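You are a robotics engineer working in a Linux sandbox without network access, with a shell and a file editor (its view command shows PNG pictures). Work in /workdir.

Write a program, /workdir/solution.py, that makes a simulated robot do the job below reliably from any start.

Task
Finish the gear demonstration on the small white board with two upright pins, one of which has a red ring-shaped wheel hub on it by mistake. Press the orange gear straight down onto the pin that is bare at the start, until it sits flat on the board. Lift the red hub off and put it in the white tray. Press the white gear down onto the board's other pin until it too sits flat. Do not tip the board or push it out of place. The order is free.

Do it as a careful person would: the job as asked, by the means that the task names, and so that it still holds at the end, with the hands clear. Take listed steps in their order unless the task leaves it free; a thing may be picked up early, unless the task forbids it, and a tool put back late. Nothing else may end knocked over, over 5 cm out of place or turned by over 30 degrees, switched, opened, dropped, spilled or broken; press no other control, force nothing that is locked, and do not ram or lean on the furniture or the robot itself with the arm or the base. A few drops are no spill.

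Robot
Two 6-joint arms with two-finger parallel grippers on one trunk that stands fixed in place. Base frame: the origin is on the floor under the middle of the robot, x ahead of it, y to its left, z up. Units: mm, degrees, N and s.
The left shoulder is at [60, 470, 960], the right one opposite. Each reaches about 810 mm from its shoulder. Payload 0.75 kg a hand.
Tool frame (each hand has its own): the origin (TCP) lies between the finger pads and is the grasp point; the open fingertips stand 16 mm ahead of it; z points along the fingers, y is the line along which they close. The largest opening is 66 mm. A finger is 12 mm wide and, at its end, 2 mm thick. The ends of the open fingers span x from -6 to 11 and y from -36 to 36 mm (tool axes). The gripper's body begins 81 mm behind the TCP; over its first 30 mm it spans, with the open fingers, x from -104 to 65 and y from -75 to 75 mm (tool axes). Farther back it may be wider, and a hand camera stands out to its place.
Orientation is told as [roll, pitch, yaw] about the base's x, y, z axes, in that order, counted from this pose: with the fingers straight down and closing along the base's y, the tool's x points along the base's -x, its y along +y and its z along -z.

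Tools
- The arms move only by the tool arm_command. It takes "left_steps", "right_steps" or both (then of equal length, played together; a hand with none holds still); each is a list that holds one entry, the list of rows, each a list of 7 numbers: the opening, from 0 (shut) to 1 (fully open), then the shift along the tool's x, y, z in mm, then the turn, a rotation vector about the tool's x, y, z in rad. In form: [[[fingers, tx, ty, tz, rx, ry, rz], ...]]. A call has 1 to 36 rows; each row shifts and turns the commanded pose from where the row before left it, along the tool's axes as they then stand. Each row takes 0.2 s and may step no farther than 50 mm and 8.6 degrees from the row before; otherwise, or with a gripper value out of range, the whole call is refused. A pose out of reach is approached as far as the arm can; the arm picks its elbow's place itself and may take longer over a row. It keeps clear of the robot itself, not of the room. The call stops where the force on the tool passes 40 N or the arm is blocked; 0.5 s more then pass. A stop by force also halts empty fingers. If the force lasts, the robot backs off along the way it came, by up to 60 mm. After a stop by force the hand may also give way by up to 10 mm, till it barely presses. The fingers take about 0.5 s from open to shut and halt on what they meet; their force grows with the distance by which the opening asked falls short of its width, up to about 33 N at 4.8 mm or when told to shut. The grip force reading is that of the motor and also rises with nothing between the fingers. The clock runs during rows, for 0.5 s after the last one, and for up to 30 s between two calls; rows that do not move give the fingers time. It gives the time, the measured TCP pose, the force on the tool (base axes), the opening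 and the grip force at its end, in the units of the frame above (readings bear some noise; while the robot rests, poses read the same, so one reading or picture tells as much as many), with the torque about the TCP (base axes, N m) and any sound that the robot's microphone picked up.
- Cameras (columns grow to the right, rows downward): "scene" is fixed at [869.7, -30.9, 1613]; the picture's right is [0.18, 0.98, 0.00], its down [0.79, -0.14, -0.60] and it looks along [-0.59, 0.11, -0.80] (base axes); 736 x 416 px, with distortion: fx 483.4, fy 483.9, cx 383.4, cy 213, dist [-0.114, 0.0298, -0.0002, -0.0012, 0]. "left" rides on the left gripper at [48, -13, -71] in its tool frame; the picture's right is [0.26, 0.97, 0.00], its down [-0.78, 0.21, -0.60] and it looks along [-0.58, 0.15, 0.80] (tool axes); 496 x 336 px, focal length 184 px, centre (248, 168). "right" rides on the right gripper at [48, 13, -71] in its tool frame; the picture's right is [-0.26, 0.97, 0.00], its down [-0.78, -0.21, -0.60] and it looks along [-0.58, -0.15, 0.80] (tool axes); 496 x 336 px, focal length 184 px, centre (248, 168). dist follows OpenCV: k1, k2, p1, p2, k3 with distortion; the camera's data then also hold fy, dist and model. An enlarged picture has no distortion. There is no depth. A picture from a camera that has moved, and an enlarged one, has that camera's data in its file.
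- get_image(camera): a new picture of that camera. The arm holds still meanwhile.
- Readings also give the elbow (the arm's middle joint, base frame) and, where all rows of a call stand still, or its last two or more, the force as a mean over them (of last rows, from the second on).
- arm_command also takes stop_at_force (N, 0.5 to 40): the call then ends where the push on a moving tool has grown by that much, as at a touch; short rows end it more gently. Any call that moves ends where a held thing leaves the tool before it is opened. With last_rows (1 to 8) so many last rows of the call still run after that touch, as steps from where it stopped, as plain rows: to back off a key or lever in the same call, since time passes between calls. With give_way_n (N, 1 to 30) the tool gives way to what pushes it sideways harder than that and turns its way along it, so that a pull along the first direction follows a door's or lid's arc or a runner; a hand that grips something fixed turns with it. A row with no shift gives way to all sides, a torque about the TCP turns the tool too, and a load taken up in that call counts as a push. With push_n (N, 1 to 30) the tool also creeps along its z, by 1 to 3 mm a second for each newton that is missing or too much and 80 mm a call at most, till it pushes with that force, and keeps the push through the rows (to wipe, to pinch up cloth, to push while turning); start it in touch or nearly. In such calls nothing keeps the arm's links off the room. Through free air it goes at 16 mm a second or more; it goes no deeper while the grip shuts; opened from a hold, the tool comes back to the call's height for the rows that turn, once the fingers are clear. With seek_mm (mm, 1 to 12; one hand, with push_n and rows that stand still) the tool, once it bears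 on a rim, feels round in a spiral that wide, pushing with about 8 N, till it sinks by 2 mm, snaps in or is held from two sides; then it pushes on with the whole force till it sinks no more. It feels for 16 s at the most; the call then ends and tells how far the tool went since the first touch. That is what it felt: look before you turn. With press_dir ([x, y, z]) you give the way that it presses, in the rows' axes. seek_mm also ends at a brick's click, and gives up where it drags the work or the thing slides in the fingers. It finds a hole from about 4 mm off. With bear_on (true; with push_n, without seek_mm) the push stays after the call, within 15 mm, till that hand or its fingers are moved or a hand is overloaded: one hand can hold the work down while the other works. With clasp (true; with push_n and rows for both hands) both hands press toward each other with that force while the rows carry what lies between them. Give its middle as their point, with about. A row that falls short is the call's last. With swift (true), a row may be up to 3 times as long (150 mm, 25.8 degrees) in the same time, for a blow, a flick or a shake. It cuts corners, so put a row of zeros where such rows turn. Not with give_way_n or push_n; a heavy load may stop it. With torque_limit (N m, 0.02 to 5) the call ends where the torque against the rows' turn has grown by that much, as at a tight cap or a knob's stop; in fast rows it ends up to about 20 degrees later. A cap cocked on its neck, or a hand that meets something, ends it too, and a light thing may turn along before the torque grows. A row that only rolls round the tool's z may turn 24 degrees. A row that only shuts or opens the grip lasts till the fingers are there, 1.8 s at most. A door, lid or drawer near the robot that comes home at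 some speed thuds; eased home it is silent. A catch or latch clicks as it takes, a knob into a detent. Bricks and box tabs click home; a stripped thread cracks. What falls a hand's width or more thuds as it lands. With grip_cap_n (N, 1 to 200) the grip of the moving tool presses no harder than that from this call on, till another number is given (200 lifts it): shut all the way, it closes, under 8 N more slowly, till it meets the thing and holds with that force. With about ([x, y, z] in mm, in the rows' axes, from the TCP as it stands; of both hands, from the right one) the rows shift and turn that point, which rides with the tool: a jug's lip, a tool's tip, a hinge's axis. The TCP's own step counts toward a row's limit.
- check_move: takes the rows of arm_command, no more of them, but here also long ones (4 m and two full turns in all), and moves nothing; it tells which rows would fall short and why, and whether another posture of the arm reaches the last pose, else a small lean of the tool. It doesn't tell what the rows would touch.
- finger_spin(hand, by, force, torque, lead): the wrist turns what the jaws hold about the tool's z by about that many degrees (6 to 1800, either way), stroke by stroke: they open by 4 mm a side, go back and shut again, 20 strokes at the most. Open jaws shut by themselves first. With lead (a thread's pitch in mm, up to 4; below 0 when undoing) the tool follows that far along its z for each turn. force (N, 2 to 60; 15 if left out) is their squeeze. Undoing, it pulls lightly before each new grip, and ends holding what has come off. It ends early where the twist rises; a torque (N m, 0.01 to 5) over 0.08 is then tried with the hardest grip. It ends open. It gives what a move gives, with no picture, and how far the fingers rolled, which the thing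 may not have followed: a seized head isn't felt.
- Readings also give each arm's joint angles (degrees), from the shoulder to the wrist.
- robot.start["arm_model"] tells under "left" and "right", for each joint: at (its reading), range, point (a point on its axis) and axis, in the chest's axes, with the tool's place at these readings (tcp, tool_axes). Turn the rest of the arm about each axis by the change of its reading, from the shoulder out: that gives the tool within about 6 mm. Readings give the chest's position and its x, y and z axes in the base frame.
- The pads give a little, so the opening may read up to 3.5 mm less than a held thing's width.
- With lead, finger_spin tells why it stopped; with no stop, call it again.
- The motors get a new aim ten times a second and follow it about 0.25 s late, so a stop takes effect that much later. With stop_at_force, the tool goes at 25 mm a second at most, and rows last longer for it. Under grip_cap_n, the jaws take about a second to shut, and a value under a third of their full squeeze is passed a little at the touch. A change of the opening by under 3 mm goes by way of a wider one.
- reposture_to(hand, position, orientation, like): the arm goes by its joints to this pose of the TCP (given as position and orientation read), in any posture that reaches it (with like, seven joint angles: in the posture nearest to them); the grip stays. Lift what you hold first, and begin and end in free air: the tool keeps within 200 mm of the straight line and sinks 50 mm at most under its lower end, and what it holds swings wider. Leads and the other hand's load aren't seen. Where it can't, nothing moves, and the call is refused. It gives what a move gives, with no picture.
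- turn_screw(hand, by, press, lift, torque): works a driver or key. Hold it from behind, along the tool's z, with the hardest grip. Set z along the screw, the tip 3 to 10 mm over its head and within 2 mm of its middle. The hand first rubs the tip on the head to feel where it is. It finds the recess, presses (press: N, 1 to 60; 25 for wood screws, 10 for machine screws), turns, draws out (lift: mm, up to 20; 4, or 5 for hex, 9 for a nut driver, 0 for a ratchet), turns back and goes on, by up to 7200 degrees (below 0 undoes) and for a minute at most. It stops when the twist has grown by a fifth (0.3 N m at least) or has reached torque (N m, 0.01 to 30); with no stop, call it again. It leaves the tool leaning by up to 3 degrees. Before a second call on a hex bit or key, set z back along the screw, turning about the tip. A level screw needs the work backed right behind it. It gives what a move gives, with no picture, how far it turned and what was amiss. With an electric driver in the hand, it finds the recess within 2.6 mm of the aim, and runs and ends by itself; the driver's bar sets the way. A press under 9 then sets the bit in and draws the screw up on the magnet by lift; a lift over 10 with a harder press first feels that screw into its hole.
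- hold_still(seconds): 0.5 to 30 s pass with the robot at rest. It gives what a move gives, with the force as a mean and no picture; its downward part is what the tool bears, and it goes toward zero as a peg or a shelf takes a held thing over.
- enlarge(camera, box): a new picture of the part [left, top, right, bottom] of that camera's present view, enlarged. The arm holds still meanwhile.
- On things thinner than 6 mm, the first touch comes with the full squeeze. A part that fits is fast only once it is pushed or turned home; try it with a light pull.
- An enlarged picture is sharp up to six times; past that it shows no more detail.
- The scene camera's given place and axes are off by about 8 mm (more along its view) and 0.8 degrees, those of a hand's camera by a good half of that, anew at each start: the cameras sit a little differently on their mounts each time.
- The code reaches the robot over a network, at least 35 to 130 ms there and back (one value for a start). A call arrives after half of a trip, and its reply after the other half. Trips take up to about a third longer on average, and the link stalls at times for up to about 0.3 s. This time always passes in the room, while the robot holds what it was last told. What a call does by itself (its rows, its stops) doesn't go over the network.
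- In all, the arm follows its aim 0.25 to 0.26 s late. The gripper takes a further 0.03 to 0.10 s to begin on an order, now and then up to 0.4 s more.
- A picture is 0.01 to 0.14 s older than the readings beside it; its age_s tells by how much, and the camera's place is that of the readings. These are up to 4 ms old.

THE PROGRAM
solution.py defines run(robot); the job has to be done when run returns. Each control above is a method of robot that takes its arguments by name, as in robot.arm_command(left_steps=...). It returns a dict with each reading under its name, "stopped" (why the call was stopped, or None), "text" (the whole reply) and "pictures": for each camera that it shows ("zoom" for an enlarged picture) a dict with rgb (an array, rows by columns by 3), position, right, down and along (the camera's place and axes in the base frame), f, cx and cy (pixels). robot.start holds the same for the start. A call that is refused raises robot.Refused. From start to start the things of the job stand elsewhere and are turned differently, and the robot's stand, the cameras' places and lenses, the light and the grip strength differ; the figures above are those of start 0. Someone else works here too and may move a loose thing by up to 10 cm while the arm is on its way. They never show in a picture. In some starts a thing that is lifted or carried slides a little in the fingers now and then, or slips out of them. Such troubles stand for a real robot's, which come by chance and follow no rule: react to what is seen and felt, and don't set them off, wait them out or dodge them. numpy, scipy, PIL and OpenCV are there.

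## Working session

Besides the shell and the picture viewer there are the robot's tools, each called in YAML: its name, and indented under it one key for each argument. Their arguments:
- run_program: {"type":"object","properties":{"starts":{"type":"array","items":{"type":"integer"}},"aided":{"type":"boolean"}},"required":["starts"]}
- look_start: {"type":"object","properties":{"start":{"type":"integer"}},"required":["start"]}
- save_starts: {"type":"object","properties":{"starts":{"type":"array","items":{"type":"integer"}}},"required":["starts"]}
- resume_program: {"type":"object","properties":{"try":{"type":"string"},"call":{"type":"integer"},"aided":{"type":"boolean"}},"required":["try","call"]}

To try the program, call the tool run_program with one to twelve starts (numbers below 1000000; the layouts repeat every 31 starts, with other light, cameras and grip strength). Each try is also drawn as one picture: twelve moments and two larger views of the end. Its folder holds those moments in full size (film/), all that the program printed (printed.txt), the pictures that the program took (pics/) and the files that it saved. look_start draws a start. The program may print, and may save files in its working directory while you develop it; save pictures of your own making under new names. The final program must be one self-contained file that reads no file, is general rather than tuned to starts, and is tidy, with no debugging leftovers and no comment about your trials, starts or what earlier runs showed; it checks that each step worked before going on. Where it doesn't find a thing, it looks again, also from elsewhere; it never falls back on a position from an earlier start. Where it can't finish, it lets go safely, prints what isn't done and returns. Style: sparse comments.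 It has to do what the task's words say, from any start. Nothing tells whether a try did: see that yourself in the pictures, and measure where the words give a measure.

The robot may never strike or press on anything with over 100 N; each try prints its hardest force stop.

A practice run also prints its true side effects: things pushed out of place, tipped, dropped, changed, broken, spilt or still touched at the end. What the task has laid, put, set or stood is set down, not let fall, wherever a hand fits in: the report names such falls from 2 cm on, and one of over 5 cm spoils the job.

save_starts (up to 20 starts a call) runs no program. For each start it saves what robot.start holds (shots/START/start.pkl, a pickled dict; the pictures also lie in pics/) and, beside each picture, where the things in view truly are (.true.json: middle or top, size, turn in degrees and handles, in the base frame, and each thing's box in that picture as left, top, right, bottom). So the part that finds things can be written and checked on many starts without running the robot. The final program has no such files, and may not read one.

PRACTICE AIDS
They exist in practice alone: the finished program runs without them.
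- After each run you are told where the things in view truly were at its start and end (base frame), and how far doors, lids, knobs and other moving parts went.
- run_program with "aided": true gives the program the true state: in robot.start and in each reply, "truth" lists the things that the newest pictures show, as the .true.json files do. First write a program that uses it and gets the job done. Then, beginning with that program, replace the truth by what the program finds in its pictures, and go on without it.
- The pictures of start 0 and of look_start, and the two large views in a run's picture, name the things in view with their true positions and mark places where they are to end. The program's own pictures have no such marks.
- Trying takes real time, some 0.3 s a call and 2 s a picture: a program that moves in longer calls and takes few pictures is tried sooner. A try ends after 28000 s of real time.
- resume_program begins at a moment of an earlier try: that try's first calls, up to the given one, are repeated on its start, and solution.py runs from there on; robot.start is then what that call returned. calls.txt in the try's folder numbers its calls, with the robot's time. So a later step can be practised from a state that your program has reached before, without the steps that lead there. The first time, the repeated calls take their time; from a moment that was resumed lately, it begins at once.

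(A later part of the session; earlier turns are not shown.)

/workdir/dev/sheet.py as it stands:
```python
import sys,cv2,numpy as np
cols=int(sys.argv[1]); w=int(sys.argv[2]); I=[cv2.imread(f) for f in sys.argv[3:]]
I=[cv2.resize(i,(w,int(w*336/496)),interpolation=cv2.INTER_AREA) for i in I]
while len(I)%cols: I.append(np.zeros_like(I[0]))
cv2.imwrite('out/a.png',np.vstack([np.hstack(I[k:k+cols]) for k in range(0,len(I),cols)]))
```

```bash
cd /workdir; python dev/rep.py '016_*'
```

```text
== 016_start1  133.9  pics 43
   (515,70,0,0)@0.0 [L orange 15] MOUNT@22.0:3looks RELE(514,70,0,0)@32.0 [L hub 25] [R hub 10] PICK@66.8:1looks [L white 25] MOUN(514,69,0,0)@121.5 MOUNT@110.8:4looks
   low #35b0.72 cpu 7
== 016_start12  105.5  pics 37
   (347,170,0,0)@0.0 [L orange 10] MOUNT@24.9:4looks [L hub 20] PICK@44.1:1looks spot@73.2white [L white 10] MOUN(346,169,0,0)@92.1 MOUNT@84.7:3looks RELE(346,170,0,0)@94.1
   low #23w0.18 cpu 12
== 016_start13  153.0  pics 52
   (572,170,0,0)@0.0 [L orange 15] MOUN(571,170,0,0)@33.8 MOUNT@23.2:4looks RELE(570,170,0,0)@36.0 [L hub 25] PICK(570,169,-1,0)@53.5 [R hub 30] PICK@76.7:1looks [L white 20] MOUN(571,169,-1,0)@122.0 MOUN(570,169,-1,0)@138.2 MOUN(569,170,-1,0)@139.9 MOUNT@116.6:7looks RELE(569,169,-1,0)@141.9
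   low #41b0.75 cpu 9
== 016_start17  293.0  pics 80
   (422,120,0,0)@0.0 spot@11.4tray spot@25.9orange spot@28.6orange spot@77.0orange [L orange 15] 94.3 !! FAIL in pick the orange is not where it was LET_GO@94.3 spot@100.0orange [L orange 25] MOUN(423,119,0,0)@140.6 MOUN(423,118,0,0)@143.8 MOUN(424,118,0,0)@145.3 MOUN(425,117,0,0)@148.3 MOUNT@112.5:12looks RELE(424,116,0,0)@153.2 [L orange 10] PICK(425,115,1,0)@169.8 MOUN(424,115,1,0)@178.4 MOUNT@171.2:4looks [L hub 20] PICK(425,114,1,0)@198.2 [R hub 30] PICK@220.1:1looks spot@254.7white [L white 10] MOUNT@266.4:4looks
   low #2o0.02 #3o0.21 #4o0.57 #7o0.09 #8o0.07 #35b0.72 #59t0.70 #63w0.14 #78b0.71 cpu 76
== 016_start22  254.8  pics 112
   (530,-72,0,0)@0.0 spot@11.8board spot@26.7orange [R orange 15] MOUNT@40.5:4looks RELE(531,-75,1,0)@53.3 [R hub 25] PICK@60.1:1looks spot@92.4white [L white 10] [R white 25] MOUN(532,-75,0,0)@146.2 OVERFALSE@158.4 OVERFALSE@163.4 OVERFALSE@166.1 OVERFALSE@186.6 186.6 !! FAIL in mount the board cannot be made out under the gear MOUNT@134.6:14looks LET_GO@186.6 [R white 25] MOUN(531,-75,0,0)@220.8 MOUN(530,-75,0,0)@243.5 MOUNT@213.7:9looks
   low #1b0.35 #3o0.12 #27w0.10 #52b0.74 #55b0.65 #67b0.68 #70b0.73 #73b0.73 #79b0.65 #86b0.70 cpu 42
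== 016_start30  150.6  pics 47
   (564,170,0,0)@0.0 [L orange 30] MOUNT@23.2:4looks [L hub 20] PICK(564,169,0,0)@54.3 [R hub 30] PICK@77.4:1looks [L white 20] MOUN(565,172,1,0)@127.9 MOUN(564,172,1,0)@136.5 MOUNT@121.5:5looks RELE(565,172,1,0)@138.5 RELE(568,175,1,0)@142.6
   low #9o0.74 #43w0.73 cpu 7
```

```bash
cd /workdir && awk '$1<172' runs/016_start17/trace.txt | grep -v 'TRUE' | grep -vE '^ *[0-9.]+ +[lr] n' | cut -c1-150;  python dev/sheet.py 3 600 runs/016_start17/fit{001,002,003,004,005,006,007,008,035}.jpg
```

```text
   4.3 OVERVIEW ['board', 'tray', 'orange', 'white', 'hub']
   4.3   spot board True [442.5 130.  900. ] yaw 0.0 tilt 0.00 [0.87 0.54 0.49]
   4.3   spot tray False  [0.42 0.41 0.39]
   4.3   spot orange True [ 600.86 -135.29  900.  ] yaw 0.0 tilt 0.00 [0.46 0.46 0.44]
   4.3   spot white True [401.5 258.5 900. ] yaw 0.0 tilt 0.00 [1.   0.52 0.48]
   4.3   spot hub True [474. 133. 908.] yaw 0.0 tilt 0.00 [0.89 0.47 0.47]
  11.4 OVERVIEW ['tray']
  11.4   spot tray True [ 435. -101.  900.] yaw 0.0 tilt 0.00 [0.78 0.49 0.46]
  11.4 BRING orange
  11.4 LOCATE right board
  17.8 calibrate right True [ 1.43 -1.57  3.49]
  17.8   #1 board q 0.91 s 0.12 [422.79 112.44 894.43] yaw -1.1 tilt 2.51 d [-19.7 -17.6  -5.6] 5.3s
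  17.8 LOCATE right orange
  25.9   #2 orange q 0.02 s 2.56 [ 619.66 -139.65  899.96] yaw -2.6 tilt 0.13 d [18.8 -4.4 -0. ] 1.0s
  25.9   spot orange True [626.66 -18.89 900.  ] yaw 0.0 tilt 0.00 [0.48 0.43 0.12]
  28.6   #3 orange q 0.21 s 2.98 [627.32   0.76 891.31] yaw 11.2 tilt 37.44 d [ 0.7 19.6 -8.7] 23.3s
  28.6   spot orange True [603.78  71.86 900.  ] yaw 0.0 tilt 0.00 [0.47 0.46 0.2 ]
  50.5   #4 orange q 0.57 s 1.75 [584.68  54.75 918.02] yaw -8.5 tilt 26.45 d [-19.1 -17.1  18. ] 25.5s
  77.0 OVERVIEW ['orange']
  77.0   spot orange True [447.   23.5 900. ] yaw 0.0 tilt 0.00 [0.59 0.48 0.46]
  81.2   #5 orange q 1.00 s 0.09 [432.97  17.95 899.54] yaw 0.9 tilt 0.48 d [-14.   -5.5  -0.5] 0.2s
  81.2   in_place orange False [ 36.71 -97.15  -8.  ] yaw 2.0 tilt 0.00
  81.2   in_place orange False [ 36.71 -97.15  -8.  ] yaw 2.0 tilt 0.00
  86.5 LOCATE left orange
  90.8 calibrate left True [-1.76  3.28  4.92]
  90.8   #6 orange q 0.99 s 0.11 [431.38  20.22 897.76] yaw 3.3 tilt 1.65 d [-1.3  2.9 -2.2] 0.2s
  90.8   in_place orange False [ 33.78 -95.96  -8.  ] yaw 4.4 tilt 0.00
  90.8 PICK left orange 15
  94.3   #7 orange q 0.09 s 0.36 [432.71  10.82 906.07] yaw -4.7 tilt 1.63 d [ 2.9 -7.8  6.1] 1.0s
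  94.3 !! FAIL in pick the orange is not where it was
  94.3 LET_GO left
  98.9 LOCATE left orange
 100.0   #8 orange q 0.07 s 0.67 [439.83  26.42 903.4 ] yaw 12.9 tilt 1.10 d [10.   7.8  3.4] 1.1s
 100.0   spot orange True [497.32  21.61 900.  ] yaw -0.0 tilt 0.00 [0.98 0.5  0.48]
 102.6   #9 orange q 1.00 s 0.14 [498.95  18.51 900.3 ] yaw -8.1 tilt 0.35 d [ 1.6 -3.1  0.3] 0.2s
 102.6   in_place orange False [103.09 -94.36  -8.  ] yaw -7.0 tilt 0.00
 102.6 PICK left orange 25
 105.9   #10 orange q 0.95 s 0.11 [498.44  18.32 900.36] yaw -8.2 tilt 0.15 d [-0.7 -0.6  0.4] 0.0s
 112.5   #11 orange q 0.84 s 0.10 [498.77  18.83 939.52] yaw -8.5 tilt 0.25 d [-1.1 -0.4  0.5] 0.0s
 112.5 MOUNT left
 115.0   #12 orange q 0.83 s 0.14 [396.76 112.22 941.89] yaw -10.1 tilt 0.31 d [-0.1  0.1  0.1] 0.0s
 115.0   #13 board q 0.92 s 0.09 [424.83 116.22 900.25] yaw 0.1 tilt 0.42 d [-3.   1.6  0.2] 0.1s
 115.0   OVER board True load-goal [ 1.67 -4.13 33.45] tilt 0.59 held [ 7.21  0.16 18.65] rise 1.0 [ 0.84 -0.25 -0.06]
 117.9   #14 orange q 0.85 s 0.14 [398.61 116.65 928.18] yaw -9.9 tilt 0.22 d [ 0.1  0.  -0. ] 0.0s
 117.9   #15 board q 0.93 s 0.06 [422.72 115.97 900.2 ] yaw -0.2 tilt 0.64 d [-2.5 -0.5  0.2] 0.5s
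 117.9   OVER board True load-goal [ 6.21  0.56 20.25] tilt 0.43 held [ 7.19  0.2  18.69] rise 1.1 [ 1.23  0.22 -0.25]
 121.3   #16 orange q 0.83 s 0.14 [393.16 117.38 927.49] yaw -9.6 tilt 0.26 d [ 0. -0. -0.] 0.0s
 121.3   #17 board q 0.87 s 0.06 [422.16 115.82 900.23] yaw -0.3 tilt 0.23 d [-0.  -0.2  0.2] 0.1s
 121.3   OVER board True load-goal [ 1.02  1.32 19.28] tilt 0.45 held [ 7.18  0.2  18.7 ] rise 0.9 [ 1.13  0.42 -0.19]
 124.2   #18 orange q 0.86 s 0.14 [393.15 116.27 927.99] yaw -10.1 tilt 0.25 d [-0.  0.  0.] 0.0s
 124.2   #19 board q 0.94 s 0.06 [422.16 116.27 900.02] yaw -0.2 tilt 0.11 d [0.  0.3 0. ] 0.1s
 124.2   OVER board True load-goal [ 0.99 -0.06 19.97] tilt 0.16 held [ 7.18  0.2  18.7 ] rise 0.9 [ 1.2   0.35 -0.23]
 127.2   #20 orange q 0.89 s 0.14 [392.38 117.17 927.88] yaw -10.0 tilt 0.20 d [0. 0. 0.] 0.0s
 127.2   #21 board q 0.84 s 0.07 [421.87 115.97 899.77] yaw -0.3 tilt 0.08 d [-0.3 -0.2 -0.2] 0.1s
 127.2   OVER board True load-goal [ 0.5   1.02 20.1 ] tilt 0.21 held [ 7.19  0.21 18.68] rise 1.1 [ 1.15  0.4  -0.21]
 130.2   #22 orange q 0.87 s 0.13 [393.69 116.32 929.33] yaw -10.1 tilt 0.17 d [-0.  0.  0.] 0.0s
 130.2   #23 board q 0.80 s 0.06 [422.18 116.01 900.01] yaw -0.1 tilt 0.18 d [ 0.3 -0.   0. ] 0.4s
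 130.2   OVER board True load-goal [ 1.51  0.32 21.32] tilt 0.06 held [ 7.2   0.2  18.64] rise 1.1 [ 1.26  0.27 -0.26]
 133.4   #24 orange q 0.83 s 0.14 [393.75 116.23 928.06] yaw -10.1 tilt 0.06 d [ 0.  -0.  -0.1] 0.0s
 133.4   #25 board q 0.98 s 0.06 [422.29 115.91 900.09] yaw -0.2 tilt 0.13 d [0.1 0.1 0.1] 0.1s
 133.4   OVER board True load-goal [ 1.48  0.16 19.99] tilt 0.07 held [ 7.16  0.2  18.72] rise 1.0 [ 1.21  0.39 -0.23]
 136.4   #26 orange q 0.83 s 0.14 [392.75 115.86 928.34] yaw -10.0 tilt 0.25 d [-0.  0.  0.] 0.0s
 136.4   #27 board q 0.91 s 0.06 [422.16 115.9  899.82] yaw -0.2 tilt 0.08 d [-0.1 -0.1 -0.2] 0.1s
 136.4   OVER board True load-goal [ 0.56 -0.1  20.5 ] tilt 0.18 held [ 7.18  0.22 18.7 ] rise 1.2 [ 1.21  0.31 -0.24]
 140.6   #28 orange q 0.81 s 0.15 [393.18 114.77 907.95] yaw -9.9 tilt 0.33 d [-0.   0.1  0. ] 0.2s
 140.6   #29 board q 0.86 s 0.14 [423.26 114.83 893.09] yaw -0.5 tilt 1.34 d [ 1.1 -1.  -6.9] 1.9s
 140.6   OVER board True load-goal [-0.32 -0.58  6.36] tilt 1.40 held [ 7.24  0.23 18.65] rise 7.6 [0.01 0.41 0.34]
 143.8   #30 orange q 0.84 s 0.16 [394.27 114.21 914.64] yaw -9.8 tilt 1.33 d [-0.  0.  0.] 0.0s
 143.8   #31 board q 0.82 s 0.18 [424.13 114.66 899.9 ] yaw -0.5 tilt 1.42 d [ 0.3 -0.8 -0.1] 0.1s
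 143.8   OVER board True load-goal [-0.16 -0.92  6.1 ] tilt 2.66 held [ 7.28  0.24 18.6 ] rise 7.0 [-1.25  0.14  0.95]
 145.3   #32 orange q 0.86 s 0.16 [395.62 113.37 913.72] yaw -9.8 tilt 2.64 d [-0. -0. -0.] 0.0s
 145.3   #33 board q 0.78 s 0.15 [425.47 114.04 898.4 ] yaw -0.5 tilt 1.72 d [ 0.6 -1.1 -1.6] 1.7s
 145.3   OVER board True load-goal [-0.29 -0.93  6.42] tilt 4.05 held [ 7.29  0.23 18.61] rise 7.6 [-2.42 -1.    1.5 ]
 148.3   #34 orange q 0.80 s 0.16 [396.63 112.55 914.69] yaw -9.8 tilt 3.88 d [-0.1  0.   0. ] 0.9s
 148.3   #35 board q 0.72 s 0.28 [427.69 112.99 898.73] yaw -0.6 tilt 0.93 d [ 1.2 -1.1 -1.3] 1.6s
 148.3   OVER board True load-goal [-0.88 -0.96  8.29] tilt 3.80 held [ 7.35  0.21 18.57] rise 9.3 [-2.43 -0.07  1.55]
 152.2 RELEASE left
 157.0   in_place orange False [-0.71 -1.71  8.56] yaw -9.2 tilt 3.81
 157.0 LOCATE left orange
 158.6   #36 orange q 0.92 s 0.12 [401.08 117.03 914.68] yaw -9.6 tilt 4.68 d [ 4.5  5.  -1.9] 0.2s
 158.6   in_place orange False [3.73 3.32 6.68] yaw -9.0 tilt 4.68
 158.6 PICK left orange 10
 162.0   #37 orange q 0.90 s 0.09 [398.56 114.42 915.42] yaw -9.8 tilt 4.61 d [-2.5 -2.6  0.7] 0.2s
 165.1   #38 orange q 0.91 s 0.10 [398.77 114.57 915.73] yaw -9.8 tilt 4.62 d [0.2 0.2 0.3] 0.0s
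 171.2   #39 orange q 0.90 s 0.10 [398.75 112.04 938.22] yaw -9.8 tilt 4.53 d [-1.2 -0.9  0.7] 0.0s
 171.2 MOUNT left
```

View /workdir/out/a.png

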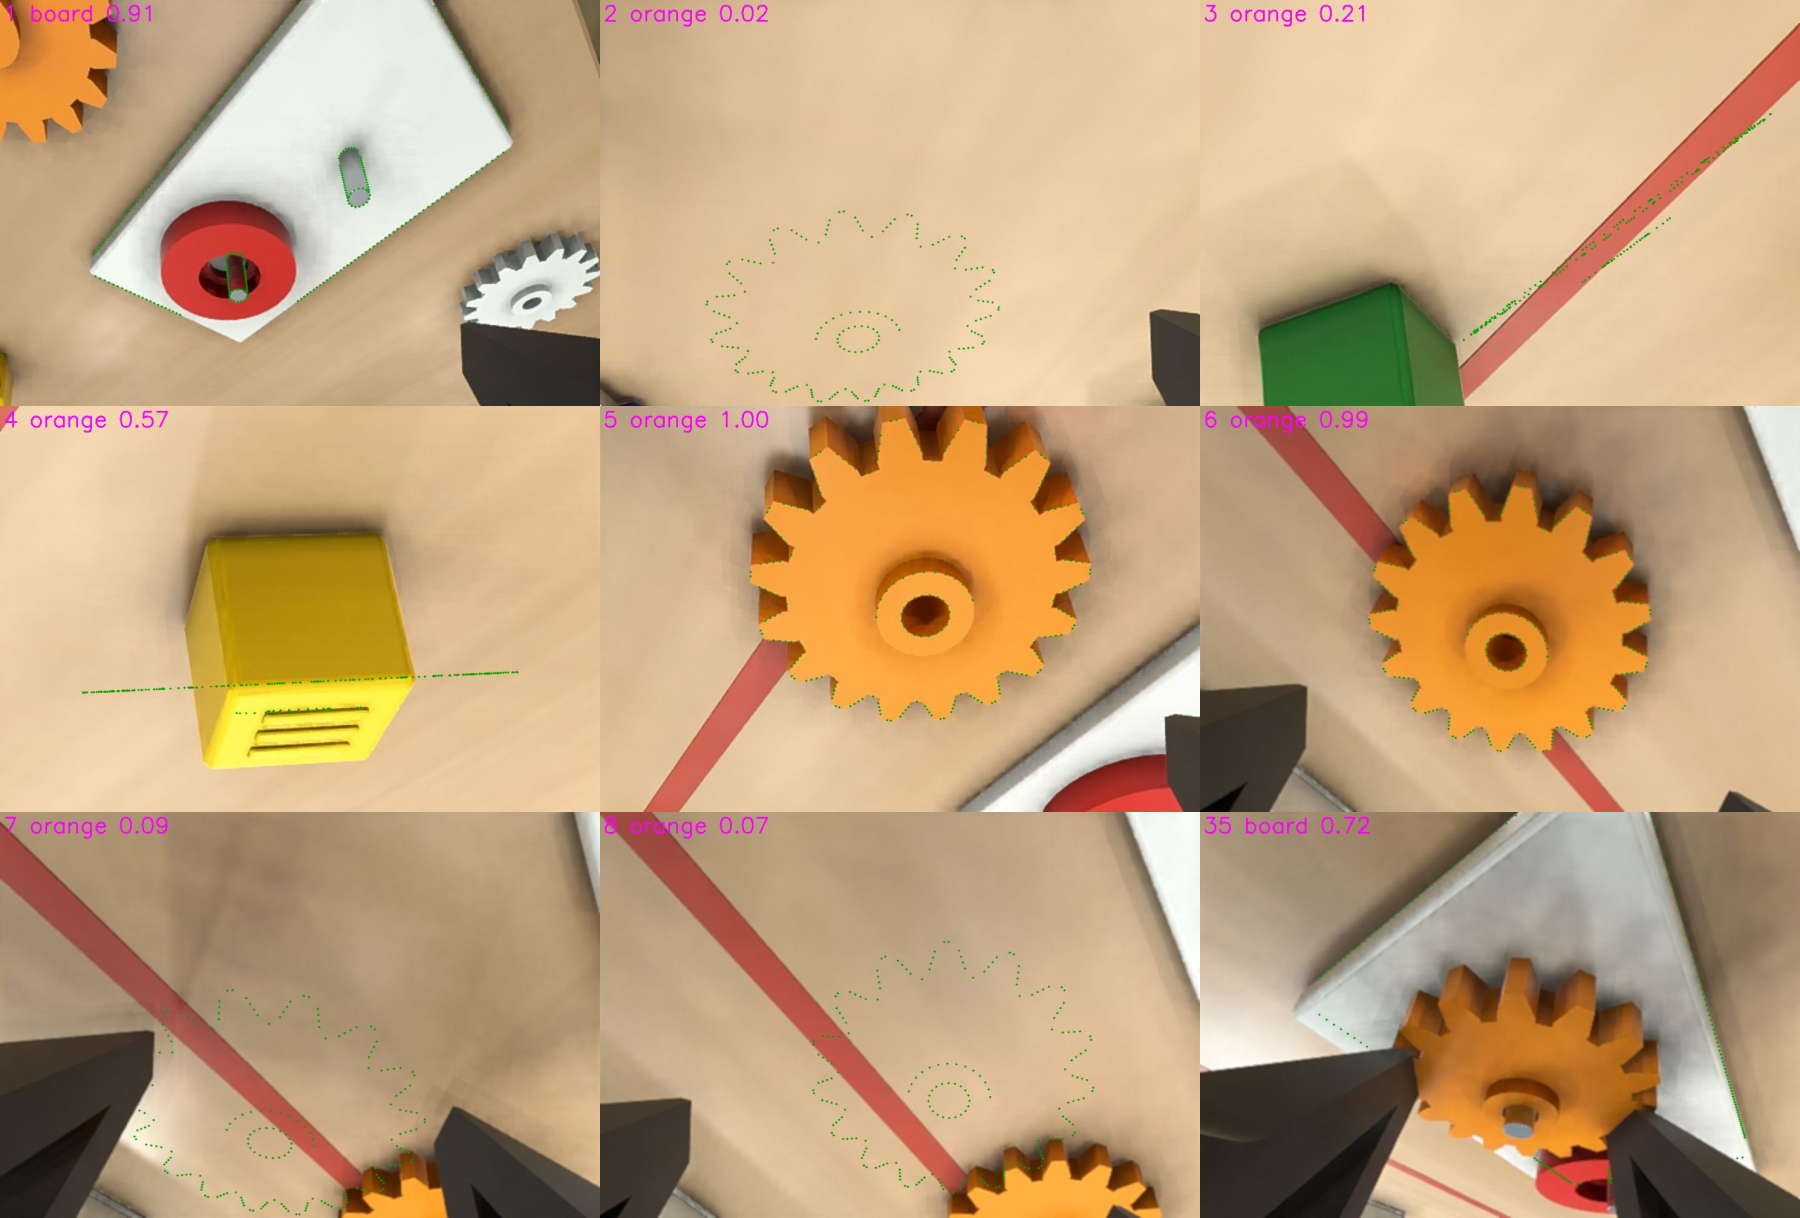

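```bash
cd /workdir && ls && wc -l src/*.py dev/*.py && cat src/a_vision.py
```

```text
__pycache__
build.sh
dev
out
pics
runs
shots
solution.py
src
src_v1
start0
  456 src/a_vision.py
  157 src/b_arm.py
   66 src/c_eye.py
  468 src/d_job.py
   52 dev/base.py
   15 dev/board0.py
   25 dev/board1.py
   30 dev/fing0.py
   28 dev/gear0.py
  115 dev/hooks.py
   16 dev/list.py
    9 dev/off.py
   13 dev/pnp0.py
   15 dev/reach.py
   22 dev/rep.py
    5 dev/sheet.py
   13 dev/sweep.py
   15 dev/t2.py
    6 dev/t3.py
   15 dev/t_cal.py
   26 dev/t_lag.py
   13 dev/t_q.py
   13 dev/t_scene.py
   55 dev/test1.py
   84 dev/test2.py
   49 dev/vis0.py
 1781 total
"""Finish the gear demonstration: red hub into the tray, both gears onto their pins.

The arm's readings are some millimetres and degrees off, so every grasp and fit is
steered by the hand camera, by fitting the known outlines of the parts to its pictures.
Lengths are in mm, angles in degrees unless they go through numpy.
"""
from contextlib import suppress

import cv2
import numpy as np
from scipy.spatial.transform import Rotation

UP = np.array([0.0, 0.0, 1.0])
TABLE_Z = 900.0

TEETH = 16
GEAR_ROOT, GEAR_TIP, GEAR_HEIGHT = 25.0, 31.4, 9.0
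BOSS_RADIUS, BOSS_HEIGHT, BORE_RADIUS = 9.1, 13.0, 4.5
HUB_RADIUS, HUB_HOLE, HUB_HEIGHT = 26.0, 12.0, 11.0
BOARD_HALF, BOARD_HEIGHT, EDGE_ROUND = (70.0, 40.0), 8.0, 1.0
PIN_X, PIN_RADIUS, PIN_TOP = (-30.0, 28.0), 3.5, 26.0
TRAY_HALF, TRAY_HEIGHT, TRAY_FLOOR = (85.0, 60.0), 22.0, 3.0
TIP_CORNER = np.array([8.5, 0.0, 16.0])


class Failure(Exception):
    """A step could not be done."""


# ---------------------------------------------------------------- geometry

def turn(axis, degrees):
    return Rotation.from_euler(axis, degrees, degrees=True).as_matrix()


def from_rotvec(vector):
    return Rotation.from_rotvec(vector).as_matrix()


def to_rotvec(matrix):
    return Rotation.from_matrix(matrix).as_rotvec()


def rotation_onto(a, b):
    axis = np.cross(a, b)
    return from_rotvec(axis * np.arctan2(np.linalg.norm(axis), a @ b) / max(np.linalg.norm(axis), 1e-9))


def wrap(angle, period=360.0):
    return (angle + period / 2) % period - period / 2


def heading(vector):
    return float(np.degrees(np.arctan2(vector[1], vector[0])))


def gap(a, b):
    """Horizontal distance."""
    return float(np.hypot(a[0] - b[0], a[1] - b[1]))


class Pose:
    def __init__(self, t=(0, 0, 0), R=np.eye(3)):
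        self.t = np.array(t, float)
        self.R = np.array(R, float)

    @classmethod
    def flat(cls, x, y, z=TABLE_Z, yaw=0.0):
        return cls((x, y, z), turn("z", yaw))

    def __matmul__(self, other):
        if isinstance(other, Pose):
            return Pose(self.R @ other.t + self.t, self.R @ other.R)
        return np.asarray(other, float) @ self.R.T + self.t

    def inverse(self):
        return Pose(-self.R.T @ self.t, self.R.T)

    def shifted(self, shift):
        return Pose(self.t + shift, self.R)

    def spun(self, degrees):
        return Pose(self.t, self.R @ turn("z", degrees))

    @property
    def yaw(self):
        return heading(self.R[:, 0])

    @property
    def tilt(self):
        return float(np.degrees(np.arccos(np.clip(self.R[2, 2], -1, 1))))


# ---------------------------------------------------------------- outlines
# An outline is an array of rows (point, tangent) in the part's own frame, whose origin
# is the middle of its underside. It depends on the eye's place in that frame.

def line(a, b, count, margin=0.1):
    a, b = np.array(a, float), np.array(b, float)
    share = np.linspace(margin, 1 - margin, count)[:, None] if count > 1 else np.array([[0.5]])
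    return np.hstack([a + (b - a) * share, np.tile((b - a) / np.linalg.norm(b - a), (count, 1))])


def arc(centre, radius, count, middle=0.0, span=360.0):
    angle = np.radians(middle + span * ((np.arange(count) + 0.5) / count - 0.5))
    c, s, zero = np.cos(angle), np.sin(angle), np.zeros(count)
    return np.hstack([np.array(centre) + radius * np.c_[c, s, zero], np.c_[-s, c, zero]])


def corners(half, z):
    return np.array([[-1, -1, 0], [1, -1, 0], [1, 1, 0], [-1, 1, 0]]) * [*half, 0] + z * UP


def tooth_rim():
    root, tip = np.array([GEAR_ROOT, 3.94, GEAR_HEIGHT]), np.array([GEAR_TIP, 1.72, GEAR_HEIGHT])
    mirror = np.array([1, -1, 1])
    tooth = np.vstack([line(root * mirror, tip * mirror, 4, 0.25), line(tip * mirror, tip, 2, 0.38),
                       line(tip, root, 4, 0.25),
                       line(root, turn("z", 360 / TEETH) @ (root * mirror), 1)])
    return np.vstack([(tooth.reshape(-1, 3) @ turn("z", k * 360 / TEETH).T).reshape(-1, 6)
                      for k in range(TEETH)])


TOOTH_RIM = tooth_rim()


def gear_outline(eye):
    return np.vstack([TOOTH_RIM, arc(BOSS_HEIGHT * UP, BORE_RADIUS, 20),
                      arc(BOSS_HEIGHT * UP, BOSS_RADIUS, 14, heading(eye), 170)])


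def hub_outline(eye):
    return np.vstack([arc(HUB_HEIGHT * UP, HUB_RADIUS, 72), arc(HUB_HEIGHT * UP, HUB_HOLE, 28),
                      arc(0 * UP, HUB_RADIUS, 20, heading(eye), 100)])


def pin_outline(eye, x=0.0):
    foot, top = np.array([x, 0, BOARD_HEIGHT]), np.array([x, 0, PIN_TOP])
    facing = heading(eye - foot)
    side = turn("z", facing) @ [0, PIN_RADIUS, 0]
    return np.vstack([arc(top, PIN_RADIUS, 16), arc(foot, PIN_RADIUS, 10, facing, 150)]
                     + [line(foot + s * side, top + s * side, 14) for s in (-1, 1)])


def box_outline(eye, half, height, rounding):
    """The silhouette of a box with rounded edges."""
    core = corners(np.subtract(half, rounding), height - rounding)
    sides = []
    for k in range(4):
        a, b = core[k], core[(k + 1) % 4]
        along = (b - a) / np.linalg.norm(b - a)
        drop = (height - 2 * rounding) * UP * ((eye - a) @ np.cross(along, UP) > rounding)
        outward = np.cross(along, eye - a + drop)
        shift = rounding * outward / np.linalg.norm(outward) - drop
        sides.append(line(a + shift, b + shift, int(half[k % 2]), 0.02))
    return np.vstack(sides)


def board_outline(eye):
    return np.vstack([box_outline(eye, BOARD_HALF, BOARD_HEIGHT, EDGE_ROUND)]
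                     + [pin_outline(eye, x) for x in PIN_X])


def tray_outline(eye):
    return box_outline(eye, TRAY_HALF, TRAY_HEIGHT, EDGE_ROUND)


def finger_outline(width):
    parts = []
    for s in (-1, 1):
        near = TIP_CORNER + [0, s * (width - 0.5) / 2, 0]
        far, outer = near - [9.9, 0, 0], near + [0, s * 1.5, 0]
        parts += [line(near, far, 14), line(far, far + 20 * np.array([-0.37, s * 0.1, -1]), 14),
                  line(outer, outer + 18 * np.array([0.19, s * 0.48, -1]), 14, 0.15)]
    return np.vstack(parts)


# ---------------------------------------------------------------- pictures

def ramp(value, low, high):
    return np.clip((value - low) / (high - low), 0, 1)


def picture_pose(picture):
    axes = np.column_stack([picture["right"], picture["down"], picture["along"]])
    return Pose(picture["position"], Rotation.from_matrix(axes).as_matrix())


class View:
    """A picture with its camera."""

    def __init__(self, picture, camera=None):
        self.rgb = np.asarray(picture["rgb"]).astype(np.float32)
        self.camera = camera or picture_pose(picture)
        self.focal = np.array([picture["f"], picture.get("fy", picture["f"])], float)
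        self.centre = np.array([picture["cx"], picture["cy"]], float) - 0.5
        self.dist = picture.get("dist")
        self.size = np.array(self.rgb.shape[1::-1])
        smooth = cv2.GaussianBlur(self.rgb, (0, 0), 0.8)
        top = smooth.max(2)
        dark = (top < 0.42 * np.percentile(top, 85)) & (top - smooth.min(2) < 28)
        dark = cv2.morphologyEx(dark.astype(np.uint8), cv2.MORPH_OPEN, np.ones((3, 3), np.uint8))
        _, labels, stats, _ = cv2.connectedComponentsWithStats(dark)
        robot = (dark > 0) & (stats[labels, cv2.CC_STAT_AREA] > 2500)
        free = cv2.copyMakeBorder((~robot[1:-1, 1:-1]).astype(np.uint8), 1, 1, 1, 1, cv2.BORDER_CONSTANT)
        self.room = cv2.distanceTransform(free, cv2.DIST_L2, 3)

    def project(self, points):
        local = (points - self.camera.t) @ self.camera.R
        xy = local[..., :2] / np.maximum(local[..., 2:], 1e-3)
        xy = np.clip(xy, -50, 50)
        if self.dist is not None:
            k1, k2, p1, p2, k3 = self.dist
            x, y = xy[..., 0], xy[..., 1]
            r2 = np.minimum(x * x + y * y, 1.5)
            gain = 1 + r2 * (k1 + r2 * (k2 + r2 * k3))
            xy = np.stack([x * gain + 2 * p1 * x * y + p2 * (r2 + 2 * x * x),
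                           y * gain + p1 * (r2 + 2 * y * y) + 2 * p2 * x * y], -1)
        return xy * self.focal + self.centre

    def scale(self, point):
        """Pixels per mm at a point."""
        return self.focal[0] / max((point - self.camera.t) @ self.camera.R[:, 2], 20.0)

    def sample(self, pixels, image=None, mode=cv2.INTER_LINEAR):
        grid = np.atleast_2d(pixels.astype(np.float32))
        grid = grid[None] if grid.ndim == 2 else grid
        values = cv2.remap(self.rgb if image is None else image, grid[..., 0], grid[..., 1], mode)
        return values[0] if pixels.ndim == 2 else values

    def outline(self, shape, pose, covers=(), margin=2.0):
        """Points, pixels and image normals of the part of an outline that can be seen."""
        rows = shape(pose.inverse() @ self.camera.t)
        points = pose @ rows[:, :3]
        pixels = self.project(points)
        along = self.project(points + 0.1 * rows[:, 3:] @ pose.R.T) - pixels
        along /= np.linalg.norm(along, axis=1, keepdims=True) + 1e-9
        seen = self.sample(pixels, self.room) > margin
        for cover in covers:
            seen &= ~behind(self.camera.t, points, *cover)
        return points[seen], pixels[seen], along[seen, ::-1] * [1, -1]


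def behind(eye, points, pose, radius, height):
    """Which points a disc-shaped part hides from the eye."""
    back = pose.inverse()
    eye, points = back @ eye, back @ points
    hidden = np.zeros(len(points), bool)
    for z in np.linspace(0, height, 4):
        share = (z - eye[2]) / (points[:, 2] - eye[2] - 1e-9)
        cross = eye[:2] + share[:, None] * (points[:, :2] - eye[:2])
        hidden |= (share > 0) & (share < 1.001) & (np.linalg.norm(cross, axis=1) < radius)
    return hidden


class Plan:
    """A view redrawn from above at one height, sorted into the colours of the parts."""
    STEP = 3.0

    def __init__(self, view, middle, half, z, covers=()):
        self.view, self.z = view, z
        self.xs = np.arange(-half[0], half[0] + 1, self.STEP) + middle[0]
        self.ys = np.arange(-half[1], half[1] + 1, self.STEP) + middle[1]
        x, y = np.meshgrid(self.xs, self.ys, indexing="ij")
        self.xy = np.dstack([x, y])
        points = np.dstack([x, y, np.full_like(x, z)])
        pixels = view.project(points)
        self.seen = (view.sample(pixels, view.room) > 1.5).astype(np.float32)
        for cover in covers:
            self.seen *= ~behind(view.camera.t, points.reshape(-1, 3), *cover).reshape(x.shape)
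        r, g, b = np.moveaxis(view.sample(pixels) + 4, 2, 0)
        warmth, hue = np.log(r / b), (g - b) / np.maximum(r - b, 1)
        wooden = (self.seen > 0) & (warmth > 0.16) & (warmth < 0.75) & (r > 90)
        if wooden.sum() < 50:
            wooden = np.ones_like(wooden)
        wooden &= r >= np.percentile(r[wooden], 35)
        warmth -= np.median(warmth[wooden])
        light = g / np.median(g[wooden])
        strong = ramp(warmth, 0.35, 0.7) * ramp(r / np.median(r[wooden]), 0.25, 0.4) * self.seen
        self.colour = {
            "white": ramp(-warmth, 0.08, 0.2) * ramp(light, 0.45, 0.7) * self.seen,
            "orange": strong * ramp(hue, 0.22, 0.34) * ramp(-hue, -0.8, -0.7),
            "red": strong * ramp(-hue, -0.28, -0.18),
            "wood": ramp(-abs(warmth), -0.2, -0.12) * ramp(-abs(light - 1), -0.3, -0.2) * self.seen}

    def mean(self, image, mask, least):
        """Mean of an image under a sliding mask; 0.5 where too little of it is seen."""
        mask = (mask / mask.sum()).astype(np.float32)
        total, seen = (cv2.filter2D(a.astype(np.float32), -1, mask, borderType=cv2.BORDER_CONSTANT)
                       for a in (image, self.seen))
        return (total + 0.5 * np.maximum(least - seen, 0)) / np.maximum(seen, least)

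    def stencil(self, reach, yaw=0.0):
        steps = np.arange(-int(reach / self.STEP), int(reach / self.STEP) + 1) * self.STEP
        x, y = np.meshgrid(steps, steps, indexing="ij")
        c, s = np.cos(np.radians(yaw)), np.sin(np.radians(yaw))
        return c * x + s * y, c * y - s * x

    def round_score(self, name):
        radius = np.hypot(*self.stencil(44))
        image = self.colour["red" if name == "hub" else name]
        body, ring = ((15, 24), (31, 38)) if name == "hub" else ((7, 26), (36, 43))
        inside, outside = (self.mean(image, (radius >= a) & (radius <= b), 0.6) for a, b in (body, ring))
        return inside - (1.0 if name == "white" else 1.5) * outside

    def box_score(self, name, yaw):
        half = BOARD_HALF if name == "board" else TRAY_HALF
        x, y = self.stencil(np.hypot(*half) + 22, yaw)
        edge = np.maximum(abs(x) - half[0], abs(y) - half[1])
        white = self.colour["white"]
        slack = 4 if name == "board" else 8
        filled = np.maximum(white, self.colour["red"] + self.colour["orange"]).clip(0, 1)
        return (0.5 * self.mean(filled, edge < 0, 0.5) + 0.5 * self.mean(white, (edge < 0) & (edge > -10), 0.5)
                - self.mean(white, (edge > slack) & (edge < slack + 10), 0.5))

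    def candidates(self, name, yaws=None, count=3):
        """The likeliest places of a part, best first, as (score, x, y, yaw)."""
        if name in ("board", "tray"):
            yaws = np.arange(-90, 90, 10.0) if yaws is None else np.asarray(yaws)
            scores = np.array([self.box_score(name, yaw) for yaw in yaws])
            score, yaw = scores.max(0), yaws[scores.argmax(0)]
        else:
            score = self.round_score(name)
            yaw = np.zeros_like(score)
        found = []
        for _ in range(count):
            at = np.unravel_index(score.argmax(), score.shape)
            distance = np.linalg.norm(self.xy - self.xy[at], axis=2)
            peak = (distance < 12) & (score > score[at] - 0.03)
            found.append((float(score[at]), *self.xy[peak].mean(0), float(yaw[at])))
            score = np.where(distance < 40, -1, score)
        return found


# ---------------------------------------------------------------- fitting

class Fit:
    """quality: the share of the outline that lies on edges; spread: how far off the place may be."""

    def __init__(self, pose, quality=0.0, spread=np.inf):
        self.pose, self.quality, self.spread = pose, quality, spread


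def find_edges(view, pixels, normals, reach):
    """Offset along each normal of the likeliest edge, its strength, and whether it runs the right way."""
    steps = np.arange(-reach - 1, reach + 1.01, 0.5)
    rays = pixels[:, None] + steps[None, :, None] * normals[:, None]
    sideways = (normals[:, ::-1] * [1, -1])[:, None]
    strips = [view.sample(rays + k * sideways, mode=cv2.INTER_CUBIC) for k in (-1, 0, 1)]
    profile = sum(strips) / 3
    slope = np.linalg.norm(profile[:, 2:] - profile[:, :-2], axis=2)
    slope *= view.sample(rays[:, 1:-1], view.room) > 2
    left, mid, right, steps = slope[:, :-2], slope[:, 1:-1], slope[:, 2:], steps[2:-2]
    peaks = mid * (mid >= left) * (mid >= right) * (left > 0) * (right > 0)
    best = (np.sqrt(peaks) * np.exp(-0.7 * (steps / reach) ** 2)).argmax(1)
    at = np.arange(len(pixels)), best
    fine = 0.25 * (right[at] - left[at]) / np.maximum(2 * mid[at] - left[at] - right[at], 1e-6)
    slant = np.linalg.norm((strips[2] - strips[0])[:, 2:-2][at], axis=1) / 2
    return steps[best] + np.clip(fine, -0.5, 0.5), peaks[at], slant < 0.55 * peaks[at]


def refine(view, shape, pose, prior, slack, reach=2.0, covers=()):
    """Fit an outline to the edges within reach. slack: likely (xy, z, tilt, yaw) distance from the prior."""
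    stiffness = np.diag(1 / np.r_[slack[0], slack[0], slack[1], np.radians([slack[2], *slack[2:]])] ** 2)
    for reach in [*(reach * 0.7 ** np.arange(np.log(0.4 / reach) / np.log(0.7))), 0.4]:
        width = max(1.5, reach * view.scale(pose.t))
        points, pixels, normals = view.outline(shape, pose, covers, 3.5)
        if len(points) < 12:
            return Fit(pose)
        misses, strengths, aligned = find_edges(view, pixels, normals, width)
        pull = np.stack([((view.project(points + 0.05 * axis) - pixels) * normals).sum(1) / 0.05
                         for axis in np.eye(3)], 1)
        rows = np.hstack([pull, np.cross(points - pose.t, pull)])
        drift = np.r_[pose.t - prior.t, to_rotvec(pose.R @ prior.R.T)]
        step = np.zeros(6)
        for round_ in range(6):
            scale = width * max(0.7 - 0.15 * round_, 0.25)
            weight = ramp(strengths, 2, 10) / (1 + ((misses - rows @ step) / scale) ** 2) ** 2
            normal = (rows.T * weight) @ rows + stiffness
            step = np.linalg.solve(normal, (rows.T * weight) @ misses - stiffness @ drift)
        pose = Pose(pose.t + step[:3], from_rotvec(step[3:]) @ pose.R)
    good = aligned & (strengths > max(3, 0.1 * np.percentile(strengths, 75)))
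    good &= abs(misses - rows @ step) < max(0.6, 0.4 * width)
    sideways = pull @ pose.R[:, :2]
    weakest = (sideways[good] ** 2).sum(0) / ((sideways ** 2).sum(0) + 1e-9)
    return Fit(pose, float(good.mean() + weakest.min()) / 2, float(np.sqrt(np.linalg.inv(normal)[[0, 1], [0, 1]].max())))


def best_matches(view, shape, poses, radius, grain=0.7, covers=(), count=6):
    """Slide each pose across the picture; the places where its outline lies best on edges."""
    scale = view.scale(poses[0].t)
    pace = max(1.0, grain * scale)
    smooth = cv2.GaussianBlur(view.rgb, (0, 0), pace)
    gx, gy = (cv2.Sobel(smooth, cv2.CV_32F, dx, 1 - dx) * pace / 8 for dx in (1, 0))
    energy = (gx * gx + gy * gy).sum(2)
    weight = (view.room > 2 * pace + 1) / ((energy + 1e-6) * (1 + 3.0 / np.sqrt(energy + 1e-6)))
    field = np.dstack([(gx * gx - gy * gy).sum(2) * weight, 2 * (gx * gy).sum(2) * weight]).astype(np.float32)
    steps = np.arange(-np.ceil(radius * scale / pace), np.ceil(radius * scale / pace) + 1) * pace
    shifts = np.stack(np.meshgrid(steps, steps), -1).reshape(-1, 2).astype(np.float32)
    found = []
    for pose in poses:
        _, pixels, normals = view.outline(shape, pose, covers, -1)
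        pixels, normals = pixels[::2].astype(np.float32), normals[::2].astype(np.float32)
        if len(pixels) < 8:
            continue
        doubled = np.c_[normals[:, 0] ** 2 - normals[:, 1] ** 2, 2 * normals[:, 0] * normals[:, 1]]
        score = view.sample(shifts[:, None] + pixels, field).reshape(len(shifts), -1) @ doubled.ravel()
        best = score.argmax()
        shift = view.camera.R[:, :2] @ shifts[best] / view.scale(pose.t)
        found.append((score[best] / len(pixels), pose.shifted(shift)))
    return [pose for _, pose in sorted(found, key=lambda item: -item[0])[:count]]


def variants(view, guess, spins, depth, tilt, tilt_step):
    """Poses around a guess: spun, nearer or farther along the line of sight, and tilted."""
    ray = guess.t - view.camera.t
    steps = np.arange(-(tilt // tilt_step), tilt // tilt_step + 1) * tilt_step
    tilts = [from_rotvec(np.radians([x, y, 0])) for x in steps for y in steps if np.hypot(x, y) <= 1.1 * tilt]
    return [Pose(guess.t + ray * share, lean @ guess.R).spun(spin) for spin in spins for lean in tilts
            for share in np.linspace(-depth, depth, 2 * int(depth / 0.04) + 1)]


def match(view, name, guess, covers=(), doubt=(3.0, 2.0), astray=False):
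    """The pose of a part near a guess, searching ever wider. doubt: in height and tilt."""
    shape, spins, radius, grain = KINDS[name]
    slack = (30.0, *doubt, 30.0)
    searches = [(0, 0, 4.0), (0.04 * (1 + (doubt[0] > 5)), 2 * doubt[1], 4.0)]
    if astray:
        searches.append((0.08, 35.0, 7.0))
    best = max((refine(view, shape, guess, guess, slack, reach, covers) for reach in (grain, 3 * grain)),
               key=lambda item: item.quality)
    for search in searches:
        if best.quality > (LIKELY if search[1] > 20 else SURE):
            break
        if search[1] > 20:
            slack = (30.0, 15.0, 30.0, 30.0)
        for start in best_matches(view, shape, variants(view, guess, spins, *search), radius, grain, covers):
            fit = refine(view, shape, start, guess, slack, 3 * grain, covers)
            best = max(best, fit, key=lambda item: item.quality)
    return best


def has_colour(view, name, pose):
    """Tell the two gears apart."""
    if name not in ("orange", "white"):
        return True
    pixels = view.project(pose @ arc(GEAR_HEIGHT * UP, 18, 24)[:, :3])
    red, _, blue = np.median(view.sample(pixels), axis=0)
    return (red > 1.7 * blue) == (name == "orange")


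SURE, LIKELY = 0.8, 0.66
GEAR = (gear_outline, np.arange(-3, 3) * 60 / TEETH, 14.0, 0.7)
KINDS = {"orange": GEAR, "white": GEAR, "hub": (hub_outline, [0], 14.0, 0.7),
         "board": (board_outline, np.arange(-12, 13, 3), 25.0, 1.5),
         "tray": (tray_outline, np.arange(-12, 13, 3), 25.0, 2.0)}
```

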